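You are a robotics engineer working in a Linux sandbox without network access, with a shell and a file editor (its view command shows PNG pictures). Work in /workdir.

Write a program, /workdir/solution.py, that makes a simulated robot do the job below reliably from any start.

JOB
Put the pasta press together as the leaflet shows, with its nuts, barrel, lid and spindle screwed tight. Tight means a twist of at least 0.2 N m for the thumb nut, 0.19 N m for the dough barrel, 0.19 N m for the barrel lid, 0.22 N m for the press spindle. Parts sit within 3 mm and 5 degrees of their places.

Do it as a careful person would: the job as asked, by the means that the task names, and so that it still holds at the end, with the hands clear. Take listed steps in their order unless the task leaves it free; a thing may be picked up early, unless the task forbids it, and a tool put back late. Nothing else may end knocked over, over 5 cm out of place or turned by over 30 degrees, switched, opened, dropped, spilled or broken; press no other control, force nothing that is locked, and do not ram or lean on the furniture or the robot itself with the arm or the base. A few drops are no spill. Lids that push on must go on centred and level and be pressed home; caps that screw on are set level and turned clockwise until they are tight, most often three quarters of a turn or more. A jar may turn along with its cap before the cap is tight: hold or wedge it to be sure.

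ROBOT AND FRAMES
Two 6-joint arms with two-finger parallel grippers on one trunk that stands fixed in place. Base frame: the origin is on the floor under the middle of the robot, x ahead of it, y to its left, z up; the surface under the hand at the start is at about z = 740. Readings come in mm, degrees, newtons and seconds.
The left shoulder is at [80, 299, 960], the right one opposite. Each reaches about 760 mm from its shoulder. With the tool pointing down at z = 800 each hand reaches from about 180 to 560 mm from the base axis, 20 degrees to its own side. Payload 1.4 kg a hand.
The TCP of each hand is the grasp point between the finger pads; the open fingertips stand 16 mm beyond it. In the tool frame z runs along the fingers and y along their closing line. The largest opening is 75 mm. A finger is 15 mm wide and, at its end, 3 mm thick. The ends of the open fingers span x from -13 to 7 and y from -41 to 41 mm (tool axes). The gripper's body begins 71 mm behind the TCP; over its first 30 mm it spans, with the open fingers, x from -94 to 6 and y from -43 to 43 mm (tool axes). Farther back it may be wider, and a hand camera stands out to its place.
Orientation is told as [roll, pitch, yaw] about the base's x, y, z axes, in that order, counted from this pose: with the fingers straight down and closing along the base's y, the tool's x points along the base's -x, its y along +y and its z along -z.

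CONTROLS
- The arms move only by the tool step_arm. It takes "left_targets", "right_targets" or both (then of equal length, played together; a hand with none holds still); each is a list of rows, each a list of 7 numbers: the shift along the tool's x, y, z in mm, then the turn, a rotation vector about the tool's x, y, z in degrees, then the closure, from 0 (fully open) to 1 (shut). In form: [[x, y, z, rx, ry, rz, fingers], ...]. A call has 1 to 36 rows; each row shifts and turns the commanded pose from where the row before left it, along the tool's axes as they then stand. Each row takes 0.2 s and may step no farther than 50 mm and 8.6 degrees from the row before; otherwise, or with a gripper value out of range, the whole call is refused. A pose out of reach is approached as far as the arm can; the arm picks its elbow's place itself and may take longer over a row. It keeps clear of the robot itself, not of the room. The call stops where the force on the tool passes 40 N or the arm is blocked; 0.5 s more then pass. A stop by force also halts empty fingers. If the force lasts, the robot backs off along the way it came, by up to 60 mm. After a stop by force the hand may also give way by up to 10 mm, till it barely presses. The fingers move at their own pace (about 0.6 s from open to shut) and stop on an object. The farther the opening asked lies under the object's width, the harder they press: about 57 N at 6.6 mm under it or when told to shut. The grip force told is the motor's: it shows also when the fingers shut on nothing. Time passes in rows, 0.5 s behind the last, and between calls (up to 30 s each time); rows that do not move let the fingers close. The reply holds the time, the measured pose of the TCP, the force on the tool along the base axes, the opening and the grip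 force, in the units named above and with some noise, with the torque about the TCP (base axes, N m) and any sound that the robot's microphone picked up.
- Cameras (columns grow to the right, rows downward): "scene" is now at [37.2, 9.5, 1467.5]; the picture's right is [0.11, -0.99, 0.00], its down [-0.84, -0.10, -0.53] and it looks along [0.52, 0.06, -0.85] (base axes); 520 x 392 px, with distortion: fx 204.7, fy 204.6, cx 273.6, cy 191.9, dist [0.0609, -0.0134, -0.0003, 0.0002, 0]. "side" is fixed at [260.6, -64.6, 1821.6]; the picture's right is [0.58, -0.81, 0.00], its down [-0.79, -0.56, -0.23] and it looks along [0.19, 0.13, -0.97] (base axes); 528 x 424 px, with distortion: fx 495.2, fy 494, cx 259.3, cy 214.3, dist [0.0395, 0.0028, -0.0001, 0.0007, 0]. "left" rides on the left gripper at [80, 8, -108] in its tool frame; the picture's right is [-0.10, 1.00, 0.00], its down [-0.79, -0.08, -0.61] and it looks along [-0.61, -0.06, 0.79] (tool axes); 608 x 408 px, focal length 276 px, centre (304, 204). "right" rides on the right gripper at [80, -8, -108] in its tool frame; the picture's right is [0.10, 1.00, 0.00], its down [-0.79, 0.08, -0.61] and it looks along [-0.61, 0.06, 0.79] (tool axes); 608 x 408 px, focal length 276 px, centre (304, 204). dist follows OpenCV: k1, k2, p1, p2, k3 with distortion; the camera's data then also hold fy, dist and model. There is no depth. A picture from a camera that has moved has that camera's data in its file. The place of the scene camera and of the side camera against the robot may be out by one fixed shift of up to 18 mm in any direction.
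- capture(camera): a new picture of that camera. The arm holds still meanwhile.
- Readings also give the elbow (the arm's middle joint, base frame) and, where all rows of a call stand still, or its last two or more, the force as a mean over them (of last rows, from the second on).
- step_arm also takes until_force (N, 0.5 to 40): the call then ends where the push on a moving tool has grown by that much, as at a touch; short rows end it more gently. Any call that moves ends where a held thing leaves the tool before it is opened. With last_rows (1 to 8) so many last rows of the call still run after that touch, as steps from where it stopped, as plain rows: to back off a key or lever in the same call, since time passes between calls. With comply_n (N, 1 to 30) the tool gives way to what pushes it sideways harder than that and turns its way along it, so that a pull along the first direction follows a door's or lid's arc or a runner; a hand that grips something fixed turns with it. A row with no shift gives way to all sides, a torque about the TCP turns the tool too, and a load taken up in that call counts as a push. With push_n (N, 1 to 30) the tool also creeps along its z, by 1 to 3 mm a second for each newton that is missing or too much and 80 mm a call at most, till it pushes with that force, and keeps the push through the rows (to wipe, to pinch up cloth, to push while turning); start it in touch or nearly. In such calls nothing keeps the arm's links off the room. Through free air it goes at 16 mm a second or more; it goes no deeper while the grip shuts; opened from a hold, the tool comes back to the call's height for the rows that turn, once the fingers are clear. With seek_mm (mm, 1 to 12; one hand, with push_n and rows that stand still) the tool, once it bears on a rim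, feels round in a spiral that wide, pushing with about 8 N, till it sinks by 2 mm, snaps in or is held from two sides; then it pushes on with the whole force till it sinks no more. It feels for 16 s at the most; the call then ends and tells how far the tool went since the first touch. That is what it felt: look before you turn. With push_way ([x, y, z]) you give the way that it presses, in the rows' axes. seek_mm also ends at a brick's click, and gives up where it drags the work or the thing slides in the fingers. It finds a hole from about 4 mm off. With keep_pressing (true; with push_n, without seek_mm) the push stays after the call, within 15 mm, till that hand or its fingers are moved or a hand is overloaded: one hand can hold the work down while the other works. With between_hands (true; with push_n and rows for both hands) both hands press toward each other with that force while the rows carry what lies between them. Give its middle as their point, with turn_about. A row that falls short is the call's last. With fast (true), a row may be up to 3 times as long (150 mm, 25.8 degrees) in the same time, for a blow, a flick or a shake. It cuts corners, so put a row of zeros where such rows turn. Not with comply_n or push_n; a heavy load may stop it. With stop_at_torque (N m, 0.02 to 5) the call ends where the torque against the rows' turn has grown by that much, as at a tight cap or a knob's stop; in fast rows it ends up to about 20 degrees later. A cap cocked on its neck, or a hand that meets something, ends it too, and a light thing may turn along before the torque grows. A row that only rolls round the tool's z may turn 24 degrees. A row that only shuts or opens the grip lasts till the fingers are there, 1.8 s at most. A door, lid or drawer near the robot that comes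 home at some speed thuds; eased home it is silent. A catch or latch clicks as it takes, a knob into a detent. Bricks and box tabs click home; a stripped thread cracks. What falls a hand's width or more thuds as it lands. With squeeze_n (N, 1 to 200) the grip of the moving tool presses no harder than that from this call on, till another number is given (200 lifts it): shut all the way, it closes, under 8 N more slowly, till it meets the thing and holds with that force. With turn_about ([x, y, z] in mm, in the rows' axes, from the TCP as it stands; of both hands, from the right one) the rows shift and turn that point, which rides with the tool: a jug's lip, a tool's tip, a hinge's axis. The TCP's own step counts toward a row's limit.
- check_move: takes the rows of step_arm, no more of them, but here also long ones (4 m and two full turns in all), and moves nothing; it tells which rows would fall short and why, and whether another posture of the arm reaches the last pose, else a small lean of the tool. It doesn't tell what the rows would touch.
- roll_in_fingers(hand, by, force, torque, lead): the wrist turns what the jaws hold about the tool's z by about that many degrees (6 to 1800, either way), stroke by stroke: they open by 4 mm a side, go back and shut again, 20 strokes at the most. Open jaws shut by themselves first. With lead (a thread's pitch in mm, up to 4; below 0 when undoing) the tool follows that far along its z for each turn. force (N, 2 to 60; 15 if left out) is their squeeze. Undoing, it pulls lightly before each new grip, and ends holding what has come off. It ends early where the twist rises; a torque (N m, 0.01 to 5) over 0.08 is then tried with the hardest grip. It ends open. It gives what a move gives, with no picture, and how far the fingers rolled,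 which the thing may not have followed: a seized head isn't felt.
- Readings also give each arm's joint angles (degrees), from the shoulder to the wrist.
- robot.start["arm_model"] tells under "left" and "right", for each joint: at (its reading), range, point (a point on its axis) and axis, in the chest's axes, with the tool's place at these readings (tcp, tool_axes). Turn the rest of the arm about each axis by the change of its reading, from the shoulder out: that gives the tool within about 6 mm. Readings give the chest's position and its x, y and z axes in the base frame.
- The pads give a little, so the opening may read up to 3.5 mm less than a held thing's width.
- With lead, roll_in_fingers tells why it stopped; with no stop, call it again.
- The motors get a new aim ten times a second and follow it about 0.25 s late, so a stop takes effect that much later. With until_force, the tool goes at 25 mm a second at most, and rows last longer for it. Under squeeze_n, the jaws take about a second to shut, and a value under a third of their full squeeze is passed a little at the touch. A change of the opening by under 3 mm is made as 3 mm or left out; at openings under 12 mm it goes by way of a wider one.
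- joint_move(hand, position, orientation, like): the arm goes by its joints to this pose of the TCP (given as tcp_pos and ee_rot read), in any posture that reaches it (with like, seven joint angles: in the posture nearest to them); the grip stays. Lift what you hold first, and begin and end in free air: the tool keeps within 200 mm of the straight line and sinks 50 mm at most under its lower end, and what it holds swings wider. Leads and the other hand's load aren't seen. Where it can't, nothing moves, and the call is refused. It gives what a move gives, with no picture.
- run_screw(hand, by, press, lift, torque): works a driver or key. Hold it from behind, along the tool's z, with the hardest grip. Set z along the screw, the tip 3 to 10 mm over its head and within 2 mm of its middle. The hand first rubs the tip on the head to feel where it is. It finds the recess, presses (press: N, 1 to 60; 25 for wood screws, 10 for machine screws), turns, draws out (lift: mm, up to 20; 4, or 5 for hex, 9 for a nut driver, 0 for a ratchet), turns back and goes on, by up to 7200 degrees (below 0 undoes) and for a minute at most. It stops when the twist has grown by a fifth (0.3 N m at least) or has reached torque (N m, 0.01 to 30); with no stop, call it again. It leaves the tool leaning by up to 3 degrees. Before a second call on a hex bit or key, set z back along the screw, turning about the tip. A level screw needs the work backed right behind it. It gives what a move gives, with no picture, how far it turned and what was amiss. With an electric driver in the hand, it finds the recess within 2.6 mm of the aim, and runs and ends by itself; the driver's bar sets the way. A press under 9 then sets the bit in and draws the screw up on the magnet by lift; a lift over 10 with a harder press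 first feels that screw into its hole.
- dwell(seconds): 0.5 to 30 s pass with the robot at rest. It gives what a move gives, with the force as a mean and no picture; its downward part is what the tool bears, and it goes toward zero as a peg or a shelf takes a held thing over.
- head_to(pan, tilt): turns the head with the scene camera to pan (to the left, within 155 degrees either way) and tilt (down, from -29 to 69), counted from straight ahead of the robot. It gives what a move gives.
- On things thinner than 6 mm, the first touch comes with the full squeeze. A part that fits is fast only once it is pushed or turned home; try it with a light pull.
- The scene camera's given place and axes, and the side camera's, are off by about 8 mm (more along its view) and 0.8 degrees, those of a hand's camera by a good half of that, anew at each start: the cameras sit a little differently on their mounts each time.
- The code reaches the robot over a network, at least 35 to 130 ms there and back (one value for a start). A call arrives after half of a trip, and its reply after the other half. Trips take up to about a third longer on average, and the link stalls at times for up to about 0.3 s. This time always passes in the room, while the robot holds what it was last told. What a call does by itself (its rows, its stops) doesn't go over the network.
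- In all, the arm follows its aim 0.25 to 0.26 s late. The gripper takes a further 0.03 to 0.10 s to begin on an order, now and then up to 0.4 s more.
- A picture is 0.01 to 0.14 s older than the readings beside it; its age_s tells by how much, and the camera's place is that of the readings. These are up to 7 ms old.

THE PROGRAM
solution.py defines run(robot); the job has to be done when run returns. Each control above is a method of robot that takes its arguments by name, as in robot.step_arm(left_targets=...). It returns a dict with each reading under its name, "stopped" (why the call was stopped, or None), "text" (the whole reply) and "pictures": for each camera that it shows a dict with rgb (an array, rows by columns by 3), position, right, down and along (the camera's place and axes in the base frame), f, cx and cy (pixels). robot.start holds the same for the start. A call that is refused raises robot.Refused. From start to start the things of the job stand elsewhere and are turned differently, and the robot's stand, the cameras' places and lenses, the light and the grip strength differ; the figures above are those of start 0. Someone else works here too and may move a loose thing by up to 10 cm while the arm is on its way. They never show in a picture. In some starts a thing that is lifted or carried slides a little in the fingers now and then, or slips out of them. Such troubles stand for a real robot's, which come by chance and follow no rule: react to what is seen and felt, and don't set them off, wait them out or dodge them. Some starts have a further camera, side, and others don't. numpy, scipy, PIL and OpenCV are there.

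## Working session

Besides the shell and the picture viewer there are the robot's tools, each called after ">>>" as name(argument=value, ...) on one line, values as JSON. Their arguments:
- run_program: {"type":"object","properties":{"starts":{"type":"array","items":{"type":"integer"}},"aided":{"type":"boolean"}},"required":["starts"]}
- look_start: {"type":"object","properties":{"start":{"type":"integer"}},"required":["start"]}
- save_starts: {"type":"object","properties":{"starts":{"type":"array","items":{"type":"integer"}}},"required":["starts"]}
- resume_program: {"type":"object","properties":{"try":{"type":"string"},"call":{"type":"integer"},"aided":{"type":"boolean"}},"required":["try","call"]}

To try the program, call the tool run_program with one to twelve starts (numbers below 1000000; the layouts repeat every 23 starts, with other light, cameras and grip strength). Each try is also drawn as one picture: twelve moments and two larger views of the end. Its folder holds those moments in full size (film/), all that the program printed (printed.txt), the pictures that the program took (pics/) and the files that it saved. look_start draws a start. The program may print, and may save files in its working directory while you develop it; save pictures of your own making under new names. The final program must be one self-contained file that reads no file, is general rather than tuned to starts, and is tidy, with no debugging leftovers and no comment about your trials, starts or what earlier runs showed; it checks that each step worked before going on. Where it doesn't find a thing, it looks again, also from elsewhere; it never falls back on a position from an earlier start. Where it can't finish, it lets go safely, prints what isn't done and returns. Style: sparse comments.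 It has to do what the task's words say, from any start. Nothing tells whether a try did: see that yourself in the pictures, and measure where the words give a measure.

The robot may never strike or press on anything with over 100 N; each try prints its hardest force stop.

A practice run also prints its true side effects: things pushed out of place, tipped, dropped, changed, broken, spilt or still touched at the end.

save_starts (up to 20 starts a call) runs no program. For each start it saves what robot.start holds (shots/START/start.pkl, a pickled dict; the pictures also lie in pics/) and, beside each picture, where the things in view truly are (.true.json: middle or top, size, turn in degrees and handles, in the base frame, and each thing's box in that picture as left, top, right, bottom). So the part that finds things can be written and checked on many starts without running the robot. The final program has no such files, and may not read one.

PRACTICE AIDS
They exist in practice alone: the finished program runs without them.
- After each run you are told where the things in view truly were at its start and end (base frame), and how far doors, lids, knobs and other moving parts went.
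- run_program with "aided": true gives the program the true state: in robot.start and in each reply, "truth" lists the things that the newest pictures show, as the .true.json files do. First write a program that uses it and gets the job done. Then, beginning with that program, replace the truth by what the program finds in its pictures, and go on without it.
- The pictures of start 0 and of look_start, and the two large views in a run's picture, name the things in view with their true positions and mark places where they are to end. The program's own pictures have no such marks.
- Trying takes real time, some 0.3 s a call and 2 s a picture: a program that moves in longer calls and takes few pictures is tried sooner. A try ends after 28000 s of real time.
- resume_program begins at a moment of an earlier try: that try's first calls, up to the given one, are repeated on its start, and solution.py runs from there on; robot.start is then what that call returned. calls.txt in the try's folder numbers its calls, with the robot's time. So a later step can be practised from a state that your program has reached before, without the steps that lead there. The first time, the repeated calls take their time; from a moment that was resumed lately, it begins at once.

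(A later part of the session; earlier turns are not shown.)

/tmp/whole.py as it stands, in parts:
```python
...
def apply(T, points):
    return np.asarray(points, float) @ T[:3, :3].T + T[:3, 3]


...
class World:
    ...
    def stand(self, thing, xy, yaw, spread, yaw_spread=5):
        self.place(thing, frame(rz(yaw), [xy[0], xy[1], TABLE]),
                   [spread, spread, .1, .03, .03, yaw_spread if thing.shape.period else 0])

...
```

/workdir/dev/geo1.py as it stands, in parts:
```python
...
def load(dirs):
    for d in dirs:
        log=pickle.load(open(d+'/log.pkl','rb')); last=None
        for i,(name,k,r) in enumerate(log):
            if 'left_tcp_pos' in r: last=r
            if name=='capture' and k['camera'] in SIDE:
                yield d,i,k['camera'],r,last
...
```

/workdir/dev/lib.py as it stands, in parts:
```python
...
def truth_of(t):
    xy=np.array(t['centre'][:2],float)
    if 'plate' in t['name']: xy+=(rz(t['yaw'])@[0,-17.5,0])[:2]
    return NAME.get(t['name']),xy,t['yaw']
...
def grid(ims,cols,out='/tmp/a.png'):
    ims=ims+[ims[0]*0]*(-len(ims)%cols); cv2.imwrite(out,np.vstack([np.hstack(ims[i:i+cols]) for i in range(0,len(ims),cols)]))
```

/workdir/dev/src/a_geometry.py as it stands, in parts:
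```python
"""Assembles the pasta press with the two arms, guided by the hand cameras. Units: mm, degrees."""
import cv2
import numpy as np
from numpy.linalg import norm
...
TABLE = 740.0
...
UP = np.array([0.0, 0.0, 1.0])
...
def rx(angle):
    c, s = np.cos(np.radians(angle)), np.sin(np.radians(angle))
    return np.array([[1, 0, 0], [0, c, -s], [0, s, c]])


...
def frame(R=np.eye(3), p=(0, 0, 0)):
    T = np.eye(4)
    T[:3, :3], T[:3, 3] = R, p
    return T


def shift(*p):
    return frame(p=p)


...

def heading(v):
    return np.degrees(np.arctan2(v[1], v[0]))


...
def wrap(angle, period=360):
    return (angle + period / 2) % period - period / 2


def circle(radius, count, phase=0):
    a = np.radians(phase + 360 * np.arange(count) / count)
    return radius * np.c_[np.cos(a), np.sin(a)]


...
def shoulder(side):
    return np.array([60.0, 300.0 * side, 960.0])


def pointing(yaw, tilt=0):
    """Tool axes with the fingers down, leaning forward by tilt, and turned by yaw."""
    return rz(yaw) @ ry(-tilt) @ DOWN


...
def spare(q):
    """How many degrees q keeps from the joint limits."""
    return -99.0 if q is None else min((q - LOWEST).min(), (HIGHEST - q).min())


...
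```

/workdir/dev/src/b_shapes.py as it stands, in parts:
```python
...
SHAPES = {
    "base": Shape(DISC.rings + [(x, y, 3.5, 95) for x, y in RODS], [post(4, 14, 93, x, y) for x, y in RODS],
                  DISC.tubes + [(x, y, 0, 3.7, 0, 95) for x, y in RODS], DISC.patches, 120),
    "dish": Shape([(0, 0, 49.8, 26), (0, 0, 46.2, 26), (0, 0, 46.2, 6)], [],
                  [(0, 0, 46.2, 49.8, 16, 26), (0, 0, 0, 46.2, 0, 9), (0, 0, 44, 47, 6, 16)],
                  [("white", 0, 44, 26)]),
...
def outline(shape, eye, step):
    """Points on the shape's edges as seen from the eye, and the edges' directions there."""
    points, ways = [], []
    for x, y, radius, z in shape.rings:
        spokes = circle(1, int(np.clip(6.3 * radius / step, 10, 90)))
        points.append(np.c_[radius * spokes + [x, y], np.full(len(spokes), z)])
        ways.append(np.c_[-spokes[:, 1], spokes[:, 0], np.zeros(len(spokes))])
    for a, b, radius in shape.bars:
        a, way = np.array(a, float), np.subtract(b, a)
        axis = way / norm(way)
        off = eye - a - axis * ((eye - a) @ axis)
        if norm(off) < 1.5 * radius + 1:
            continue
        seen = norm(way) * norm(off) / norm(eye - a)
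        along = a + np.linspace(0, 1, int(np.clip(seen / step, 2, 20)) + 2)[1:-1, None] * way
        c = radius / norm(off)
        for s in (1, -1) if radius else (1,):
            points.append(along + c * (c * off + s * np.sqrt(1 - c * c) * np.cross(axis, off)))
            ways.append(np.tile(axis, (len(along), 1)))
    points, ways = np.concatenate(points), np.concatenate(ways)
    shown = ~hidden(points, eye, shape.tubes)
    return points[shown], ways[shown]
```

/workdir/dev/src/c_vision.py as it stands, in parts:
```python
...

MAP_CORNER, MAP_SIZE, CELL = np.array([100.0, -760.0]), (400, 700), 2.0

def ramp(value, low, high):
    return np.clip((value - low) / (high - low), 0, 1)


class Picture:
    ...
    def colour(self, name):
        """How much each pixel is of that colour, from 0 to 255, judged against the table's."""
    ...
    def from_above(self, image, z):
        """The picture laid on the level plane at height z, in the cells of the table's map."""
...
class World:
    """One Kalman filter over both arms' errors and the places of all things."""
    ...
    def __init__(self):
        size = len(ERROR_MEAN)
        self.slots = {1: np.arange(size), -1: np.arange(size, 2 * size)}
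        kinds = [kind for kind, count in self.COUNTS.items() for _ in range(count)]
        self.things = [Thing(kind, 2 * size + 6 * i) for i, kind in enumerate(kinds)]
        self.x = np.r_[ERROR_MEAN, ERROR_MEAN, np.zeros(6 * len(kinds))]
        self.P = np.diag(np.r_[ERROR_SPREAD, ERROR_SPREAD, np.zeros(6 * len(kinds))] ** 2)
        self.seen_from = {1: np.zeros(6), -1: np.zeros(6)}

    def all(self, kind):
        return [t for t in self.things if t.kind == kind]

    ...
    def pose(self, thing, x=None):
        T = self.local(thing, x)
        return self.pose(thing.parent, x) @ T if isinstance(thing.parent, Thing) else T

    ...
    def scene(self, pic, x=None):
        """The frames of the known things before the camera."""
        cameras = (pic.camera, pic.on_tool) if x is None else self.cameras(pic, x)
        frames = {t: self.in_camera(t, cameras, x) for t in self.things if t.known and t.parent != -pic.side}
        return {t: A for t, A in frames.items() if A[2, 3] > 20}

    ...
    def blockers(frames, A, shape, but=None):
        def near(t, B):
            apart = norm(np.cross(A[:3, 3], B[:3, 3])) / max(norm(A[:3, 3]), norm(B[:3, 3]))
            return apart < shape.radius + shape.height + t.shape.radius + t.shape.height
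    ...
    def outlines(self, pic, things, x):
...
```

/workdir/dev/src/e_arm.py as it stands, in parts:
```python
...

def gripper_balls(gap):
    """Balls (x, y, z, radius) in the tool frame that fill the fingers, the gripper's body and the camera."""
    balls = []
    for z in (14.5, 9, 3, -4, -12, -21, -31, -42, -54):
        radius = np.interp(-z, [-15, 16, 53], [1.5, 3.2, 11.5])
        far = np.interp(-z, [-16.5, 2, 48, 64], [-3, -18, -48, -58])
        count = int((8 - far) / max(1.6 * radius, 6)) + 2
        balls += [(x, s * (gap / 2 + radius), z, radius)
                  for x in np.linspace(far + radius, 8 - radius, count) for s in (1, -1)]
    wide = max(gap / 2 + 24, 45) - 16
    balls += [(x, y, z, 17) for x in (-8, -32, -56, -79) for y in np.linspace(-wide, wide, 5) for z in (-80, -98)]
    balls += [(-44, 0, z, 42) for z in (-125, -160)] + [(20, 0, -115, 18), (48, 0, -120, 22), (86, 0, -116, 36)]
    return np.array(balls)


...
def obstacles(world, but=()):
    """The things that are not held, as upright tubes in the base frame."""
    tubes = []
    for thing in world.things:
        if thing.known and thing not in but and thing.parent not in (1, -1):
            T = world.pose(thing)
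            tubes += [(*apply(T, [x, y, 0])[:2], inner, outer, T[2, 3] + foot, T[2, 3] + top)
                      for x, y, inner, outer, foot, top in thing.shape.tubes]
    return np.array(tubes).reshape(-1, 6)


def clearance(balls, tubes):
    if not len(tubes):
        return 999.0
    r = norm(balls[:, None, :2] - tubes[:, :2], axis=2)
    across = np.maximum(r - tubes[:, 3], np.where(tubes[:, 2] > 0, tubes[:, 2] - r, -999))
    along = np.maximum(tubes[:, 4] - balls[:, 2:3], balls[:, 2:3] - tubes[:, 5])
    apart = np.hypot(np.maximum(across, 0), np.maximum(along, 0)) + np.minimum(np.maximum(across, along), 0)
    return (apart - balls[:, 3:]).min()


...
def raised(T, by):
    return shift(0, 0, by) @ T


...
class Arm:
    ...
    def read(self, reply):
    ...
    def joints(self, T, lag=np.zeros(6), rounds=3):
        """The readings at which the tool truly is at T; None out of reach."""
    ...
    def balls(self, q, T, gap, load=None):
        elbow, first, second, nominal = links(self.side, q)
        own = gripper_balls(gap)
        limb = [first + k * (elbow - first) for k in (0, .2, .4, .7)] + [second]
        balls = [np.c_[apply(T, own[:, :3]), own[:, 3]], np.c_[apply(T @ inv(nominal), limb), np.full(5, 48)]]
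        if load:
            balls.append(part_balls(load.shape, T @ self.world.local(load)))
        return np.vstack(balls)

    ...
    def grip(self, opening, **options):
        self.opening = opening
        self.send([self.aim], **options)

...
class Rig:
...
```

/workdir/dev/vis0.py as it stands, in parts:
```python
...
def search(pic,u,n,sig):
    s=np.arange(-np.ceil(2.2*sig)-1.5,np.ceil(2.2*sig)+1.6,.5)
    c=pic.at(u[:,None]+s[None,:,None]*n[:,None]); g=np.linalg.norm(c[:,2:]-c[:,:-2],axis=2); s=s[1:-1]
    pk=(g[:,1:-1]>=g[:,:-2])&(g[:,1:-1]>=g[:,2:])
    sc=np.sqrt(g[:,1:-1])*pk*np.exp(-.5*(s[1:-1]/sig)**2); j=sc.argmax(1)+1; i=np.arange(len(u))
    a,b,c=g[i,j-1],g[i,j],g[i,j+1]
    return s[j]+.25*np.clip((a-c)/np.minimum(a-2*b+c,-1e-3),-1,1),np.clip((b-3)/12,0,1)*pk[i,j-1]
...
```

View /tmp/a.png

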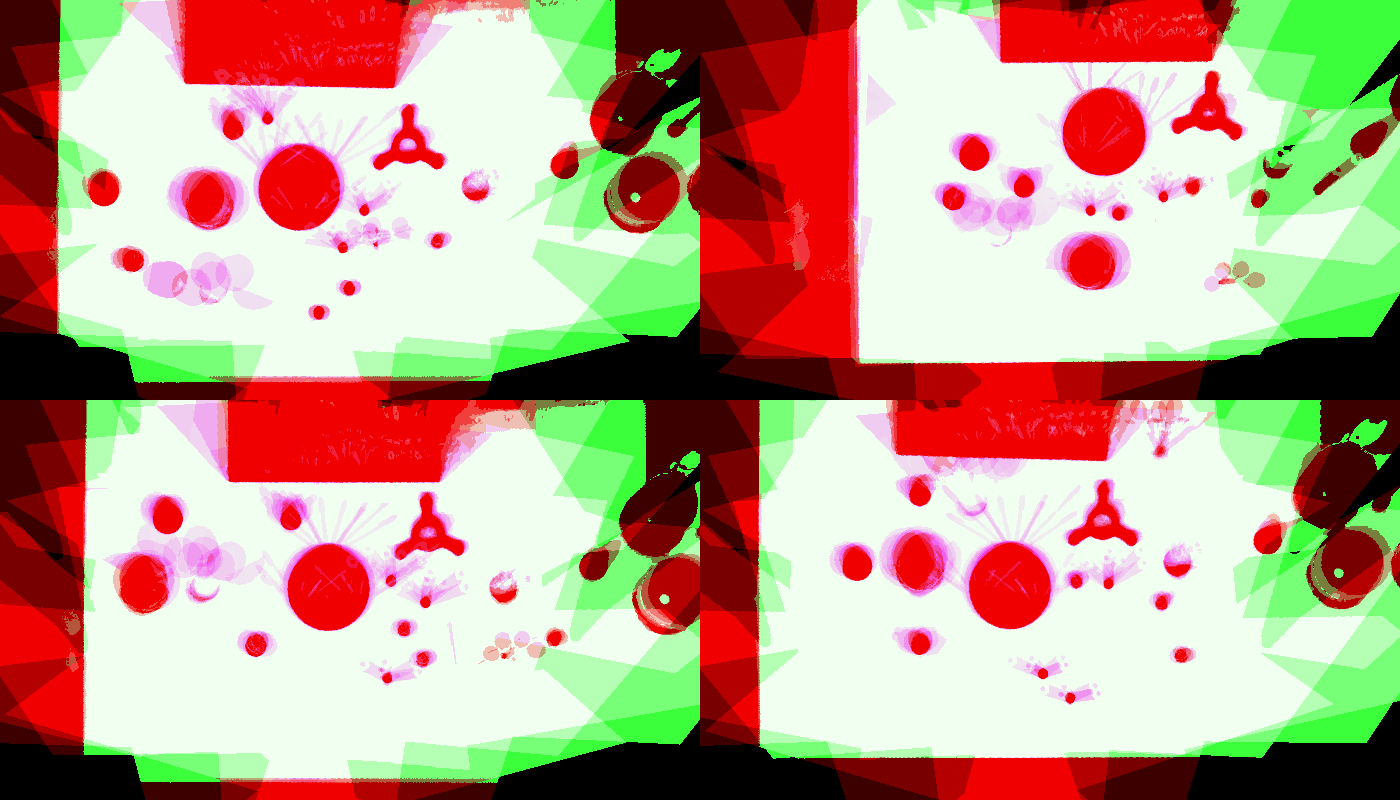

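```bash
cd /workdir/dev; python - <<'EOF'
import re
def sub(f,a,b,n=1):
    s=open(f).read(); assert a in s,(f,a); open(f,'w').write(s.replace(a,b) if n==0 else s.replace(a,b,n))
sub('src/a_geometry.py','import cv2\n','from collections import namedtuple\nfrom functools import cache\n\nimport cv2\n')
sub('src/a_geometry.py','''def heading(v):''','''def cross(a, b):
    return np.array([a[1] * b[2] - a[2] * b[1], a[2] * b[0] - a[0] * b[2], a[0] * b[1] - a[1] * b[0]])


def heading(v):''')
sub('src/a_geometry.py','def circle(','@cache\ndef circle(')
sub('src/b_shapes.py','np.cross(axis, off)','cross(axis, off)')
sub('src/c_vision.py','norm(np.cross(A[:3, 3], B[:3, 3]))','norm(cross(A[:3, 3], B[:3, 3]))')
sub('src/c_vision.py','np.array([100.0, -760.0]), (400, 700), 2.0','np.array([110.0, -690.0]), (375, 640), 2.0')
sub('src/e_arm.py','def gripper_balls(gap):','@cache\ndef gripper_balls(gap):')
sub('src/e_arm.py','own = gripper_balls(gap)','own = gripper_balls(round(gap))')
EOF
cat > harness.py <<'EOF'


# ================================================================ development harness
import os, pickle, sys, time, traceback
cv2.setNumThreads(1)
np.set_printoptions(precision=2, suppress=True, linewidth=200, legacy="1.25")
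_LOG = open("out.txt", "w", buffering=1)
os.makedirs("ov", exist_ok=True)
DEV = dict(n=0, t=0.0, truth=[], rig=None, robot=None)
NAME = {'pasta press base': 'base', 'pasta dish': 'dish', 'three-armed plate': 'plate', 'wooden leg': 'leg', 'pasta die': 'die',
        'dough piston': 'piston', 'dough barrel': 'barrel', 'barrel lid': 'lid', 'press spindle': 'spindle', 'thumb nut': 'nut',
        'spindle holder': 'holder'}


def TRACE(*a):
    a = [round(float(v), 2) if isinstance(v, (float, np.floating)) else v for v in a]
    print(f"{DEV['t']:.0f}s #{DEV['n']}", *a, file=_LOG)


_call = Rig.call


def _traced_call(self, control, **k):
    DEV["rig"] = self
    try:
        r = _call(self, control, **k)
    except Exception as e:
        DEV["n"] += 1
        TRACE("REFUSED", control, e)
        raise
    DEV["n"] += 1
    DEV["t"] = r.get("time", DEV["t"])
    DEV["reply"] = r
    if r.get("truth"):
        DEV["truth"] = r["truth"]
    if r["stopped"]:
        TRACE("STOPPED", control, r["stopped"])
    for line in r["text"].splitlines():
        if "sound" in line or "microphone" in line or "hear" in line:
            TRACE("SOUND", line)
    if control not in ("step_arm", "capture", "joint_move", "dwell") or "seek_mm" in k:
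        TRACE("TEXT", " | ".join(l for l in r["text"].splitlines() if not l.startswith(("left_", "right_", "chest", "head", "time")))[:500])
    return r


Rig.call = _traced_call
_observe = World.observe


def save_overlay(w, pic, name):
    im = cv2.resize(np.uint8(pic.image[:, :, ::-1]), None, fx=2, fy=2, interpolation=cv2.INTER_CUBIC)
    for t, X, u, n in w.outlines(pic, list(w.scene(pic)), w.x):
        for p in u:
            cv2.circle(im, tuple(int(v) for v in (p + .5) * 2), 1, (0, 255, 0) if (t.match or 0) >= .5 else (255, 0, 255), -1)
    cv2.putText(im, name, (5, 22), 0, .8, (0, 0, 255), 2)
    cv2.imwrite(f"ov/{name}.jpg", im)


def SHOW(job, pic):
    w = job.world
    save_overlay(w, pic, f"{DEV['n']:04d}")
    TRACE("look", " ".join(f"{t.kind}{'*' * (t.parent in (1, -1))}:{t.match:.2f}" for t in w.things if t.match is not None))


def TRUTH(kind):
    return [(t["centre"], t["yaw"], t["tilt"], t["foot_top_z"]) for t in DEV["truth"] if NAME.get(t["name"]) == kind]


class _Saver(pickle.Pickler):
    def persistent_id(self, o):
        if o is DEV["robot"]:
            return ("robot",)
        if isinstance(o, Shape):
            return ("shape", next(k for k, v in SHAPES.items() if v is o))
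        if isinstance(o, type) and globals().get(o.__name__) is o and o.__module__ == Rig.__module__:
            return ("class", o.__name__)


class _Loader(pickle.Unpickler):
    def persistent_load(self, p):
        return DEV["robot"] if p[0] == "robot" else SHAPES[p[1]] if p[0] == "shape" else globals()[p[1]]


def _plain(job):
    w = job.world
    index = {t: i for i, t in enumerate(w.things)}
    ref = lambda v: ("thing", index[v]) if isinstance(v, Thing) else ("arm", job.arms.index(v)) if isinstance(v, Arm) else v
    pack = lambda o, skip: {k: ref(v) for k, v in vars(o).items() if k not in skip}
    return dict(n=DEV["n"], t=DEV["t"], world=pack(w, ("things",)), things=[pack(t, ("shape",)) for t in w.things],
                arms=[pack(a, ("rig", "world")) for a in job.arms], job=pack(job, ("robot", "world", "arms", "pictures")))


def CHECKPOINT(job, label):
    pickle.dump(_plain(job), open(f"ck_{DEV['n']:04d}.pkl", "wb"))
    TRACE("CHECKPOINT", label)


def RESTORE(job, path):
    d, w = pickle.load(open(path, "rb")), job.world
    un = lambda v: (w.things if v[0] == "thing" else job.arms)[v[1]] if isinstance(v, tuple) and len(v) == 2 and v[0] in ("thing", "arm") else v
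    for o, state in [(w, d["world"]), (job, d["job"]), *zip(w.things, d["things"]), *zip(job.arms, d["arms"])]:
        vars(o).update({k: un(v) for k, v in state.items()})
    DEV["n"], DEV["t"] = d["n"], d["t"]


def guarded(body):
    def run(robot):
        DEV["robot"] = robot
        t0 = time.process_time()
        try:
            body(robot)
        except Exception:
            traceback.print_exc(file=_LOG)
            print("CRASH", traceback.format_exc()[-300:])
        TRACE("END cpu", round(time.process_time() - t0))
    return run
EOF
cat > build.py <<'EOF'
"""build.py final | dev [experiment.py] : writes /workdir/solution.py"""
import glob,sys,re
src=''.join(open(f).read() for f in sorted(glob.glob('/workdir/dev/src/[a-z]_*.py')))
if sys.argv[1]=='final':
    src=''.join(l for l in src.splitlines(True) if not re.match(r'\s*(TRACE|SHOW|CHECKPOINT)\(',l))
    assert not re.search('TRACE|SHOW|CHECKPOINT|TRUTH',src)
else:
    src+=open('/workdir/dev/harness.py').read()
    if len(sys.argv)>2: src+='\n\n'+open(sys.argv[2]).read()
    src+='\n\nrun = guarded(run)\n'
compile(src,'solution.py','exec')
open('/workdir/solution.py','w').write(src)
EOF
cat > src/f_plans.py <<'EOF'


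# ---------------------------------------------------------------- planning

PINCH = np.array([-1.0, 0, 7])  # the middle of the pads' ends, in the tool frame

# For each part: the height at which it is pinched, its width there, the opening to come with, and the heights
# of its foot over the table where it meets its place and where it sits.
Part = namedtuple("Part", "pinch width opening mouth seat")
PARTS = dict(base=Part(48, 8, 34, 0, 0), dish=Part(20, 3.6, 22, 15, 12), leg=Part(48, 21.8, 44, 95, 12),
             plate=Part(18, 51, 72, 95, 72), nut=Part(13, 26.6, 48, 95, 78), die=Part(19.5, 43, 64, 90, 77),
             barrel=Part(58, 57.6, 75, 90, 78), piston=Part(37, 14, 36, 155, 96), lid=Part(13, 58, 75, 155, 146),
             spindle=Part(46, 24, 46, 167, 138))
SCREWED = ("nut", "barrel", "lid", "spindle")

# wall tells on which side of the fingers the middle of the dish lies.
Grip = namedtuple("Grip", "yaw tilt wall")
Move = namedtuple("Move", "cost arm take put target")


def grip_frame(kind, foot, grip):
    """The tool's frame when it pinches an upright part."""
    R, point = pointing(grip.yaw, grip.tilt), foot + PARTS[kind].pinch * UP
    if grip.wall:
        R, point = R @ rx(-11 * grip.wall), point - 46.9 * grip.wall * R[:, 1]
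    return frame(R, point - R @ PINCH)


def backed(T, by):
    return T @ shift(0, 0, -by)


def ease(arm, frames, gap, tubes):
    """The cost of standing at these tool frames, from the posture and the room left; inf if it cannot be."""
    cost, room = 0, 99
    for T in frames:
        q = arm.joints(T, rounds=1)
        if spare(q) < 1:
            return np.inf
        balls = arm.balls(q, T, gap)
        room = min(room, clearance(balls, tubes), 3 * (balls[:, 2] - balls[:, 3] - TABLE).min() + 5)
        cost = max(cost, 1 - ramp(spare(q), 0, 14) + (q[5] / 150) ** 2 + (q[4] / 50) ** 2)
    return cost + 4 * (1 - ramp(room, 0, 14)) ** 2 if room > 1 else np.inf


def yaws_at(arm, point):
    return heading(point - shoulder(arm.side)) + np.arange(-96, 97, 12)


def plan_move(arm, thing, targets, tilts):
    """The best way for an arm to take a thing and to set it at one of the target frames."""
    world, kind, part = arm.world, thing.kind, PARTS[thing.kind]
    T, tubes, best = world.pose(thing), obstacles(world, [thing]), Move(np.inf, arm, None, None, None)
    handle = obstacles(world, [t for t in world.things if t is not thing])[2:] if kind == "spindle" else tubes[:0]

    def take_cost(grip):
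        G = grip_frame(kind, T[:3, 3], grip)
        askew = abs(wrap(grip.yaw - heading(T[:, 0]), 180)) / 25 if len(handle) else 0
        return askew ** 2 + ease(arm, [G, backed(G, 25), backed(G, 55)], part.opening, np.vstack([tubes, handle]))

    def put_cost(grip, target):
        fitted = target[2, 3] > TABLE + 1
        top = part.mouth - part.seat if fitted else 0
        G = grip_frame(kind, target[:3, 3] + UP * (top - min(top, 9)), grip)
        return ease(arm, [G, raised(G, 20), backed(G, 35)], part.width + 10, tubes)

    for tilt, wall in ((t, w) for t in tilts for w in ((1, -1) if kind == "dish" else (0,))):
        takes = [(take_cost(g), g) for g in (Grip(yaw, tilt, wall) for yaw in yaws_at(arm, T[:3, 3]))]
        takes = sorted((cost + (abs(tilt - 10) / 28) ** 2, g) for cost, g in takes if cost < best.cost)
        for target in targets if takes else ():
            if kind == "plate":
                turned = heading(target[:, 0]) - heading(T[:, 0])
                pairs = [(cost, g, g._replace(yaw=g.yaw + turned + k)) for cost, g in takes for k in (0, 120, 240)]
            else:
                pairs = [(*takes[0], Grip(yaw, tilt, wall)) for yaw in yaws_at(arm, target[:3, 3])]
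            for cost, take, put in pairs:
                if cost < best.cost and (cost := cost + put_cost(put, target)) < best.cost:
                    best = Move(cost, arm, take, put, target)
    return best


def trail(middle, rod, goal):
    """The ways of a rod and of the base's middle when that rod is pulled straight till the middle is at goal."""
    end = rod + goal - middle
    for _ in range(4):
        rods, tail, middles = np.linspace(rod, end, 13), rod + (middle - rod) * 1.9, []
        for p in rods:
            tail = p + (tail - p) * norm(middle - rod) * 1.9 / norm(tail - p)
            middles.append(p + (tail - p) / 1.9)
        end = end + goal - middles[-1]
    return rods, np.array(middles)


def map_cells():
    return MAP_CORNER + CELL * np.dstack(np.mgrid[:MAP_SIZE[0], :MAP_SIZE[1]])


def cell_of(xy):
    return tuple(np.clip(np.round((xy - MAP_CORNER) / CELL).astype(int), 0, np.subtract(MAP_SIZE, 1)).T)


def free_table(world, pics):
    """For each cell of the map, how far the table round it bears nothing but known things."""
    wood = sum(pic.from_above(np.uint8(pic.colour("wood") > 128) * pic.clear, TABLE) for pic in pics)
    seen = sum(pic.from_above(pic.clear, TABLE) for pic in pics)
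    free, cells = wood > np.maximum(.25 * seen, .5), map_cells()
    for thing in world.things:
        if thing.known:
            free |= norm(cells - world.pose(thing)[:2, 3], axis=2) < thing.shape.radius + 10 + .4 * thing.shape.height
    free = cv2.morphologyEx(np.uint8(free), cv2.MORPH_CLOSE, np.ones((5, 5)))
    taken = (free == 0) & (seen > .5) & (cells[..., 0] > 260)
    world.strangers = [(*xy, 0, 8, TABLE, TABLE + 50) for xy in cells[::6, ::6][
        (taken & (cv2.dilate(free, np.ones((13, 13))) > 0))[::6, ::6]]]
    return CELL * cv2.distanceTransform(np.pad(free, 1), cv2.DIST_L2, 5)[1:-1, 1:-1]
EOF
python - <<'EOF'
def sub(f,a,b,n=1):
    s=open(f).read(); assert a in s,(f,a); open(f,'w').write(s.replace(a,b) if n==0 else s.replace(a,b,n))
sub('/workdir/dev/src/e_arm.py','    tubes = []\n    for thing in world.things:','    tubes = list(world.strangers)\n    for thing in world.things:')
sub('/workdir/dev/src/c_vision.py','        self.seen_from = {1: np.zeros(6), -1: np.zeros(6)}\n','        self.seen_from = {1: np.zeros(6), -1: np.zeros(6)}\n        self.strangers = []  # tubes round whatever else stands on the table\n')
sub('/workdir/dev/src/e_arm.py','''def clearance(balls, tubes):
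    if not len(tubes):''','''def clearance(balls, tubes):
    low, high = balls[:, :3].min(0) - 50, balls[:, :3].max(0) + 50
    tubes = tubes[(tubes[:, :2] + tubes[:, 3:4] > low[:2]).all(1) & (tubes[:, :2] - tubes[:, 3:4] < high[:2]).all(1)]
    balls = balls[balls[:, 2] - balls[:, 3] < tubes[:, 5].max(initial=0) + 30]
    if not len(balls):''')
sub('/workdir/dev/src/f_plans.py','''    handle = obstacles(world, [t for t in world.things if t is not thing])[2:] if kind == "spindle" else tubes[:0]
''','''    handle = obstacles(world, [t for t in world.things if t is not thing])[-4:] if kind == "spindle" else tubes[:0]
''')
EOF
```

```text
(no output)
```

```bash
cd /workdir/dev; cat >> lib.py <<'EOF'
import json
def layout(s):
    T={}
    for f in glob.glob(f'/workdir/shots/{s}/pics/*.true.json'):
        d=json.load(open(f)); d=d if isinstance(d,list) else d.get('things',d)
        for t in d: T[t['name'],tuple(t['centre'][:2])]=t
    return list(T.values())
def world_of(s):
    w=World()
    for t in layout(s):
        if t['name'] in NAME:
            k,xy,yaw=truth_of(t); th=[u for u in w.all(k) if not u.known]
            if th: w.stand(th[0],xy,yaw,1)
    return w
EOF
cat > t12.py <<'EOF'
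from lib import *
ims=[]
COL=dict(base=(0,0,255),dish=(255,255,255),leg=(60,160,220),plate=(200,200,200),nut=(0,255,255),die=(0,200,200),barrel=(160,160,160),piston=(255,200,200),lid=(100,100,255),spindle=(255,0,255),holder=(0,255,0))
for s in range(23):
    w=world_of(s); im=np.zeros((250,380,3),np.uint8)+40
    px=lambda p:(int((520-p[1])/3),int((860-p[0])/3))
    for side in (1,-1):
        for r in (375,480): cv2.circle(im,px(shoulder(side)),r//3,(90,90,90),1)
    for t in w.things:
        if t.known:
            for x,y,_,r,_,_ in t.shape.tubes: cv2.circle(im,px(apply(w.pose(t),[x,y,0])),max(int(r/3),1),COL[t.kind],1,cv2.LINE_AA)
    for t in layout(s):
        if t['name'] not in NAME: cv2.circle(im,px(t['centre']),int(max(t['size'][:2])/6),(255,120,0),1)
    cv2.circle(im,px((310,-25)),27,(0,0,130),1); cv2.putText(im,str(s)+' '+str([t.kind for t in w.things if not t.known]),(3,15),0,.5,(255,255,255)); im[0]=im[:,0]=0
    ims.append(im)
grid(ims,4)
EOF
python t12.py
```

```text
(no output)
```

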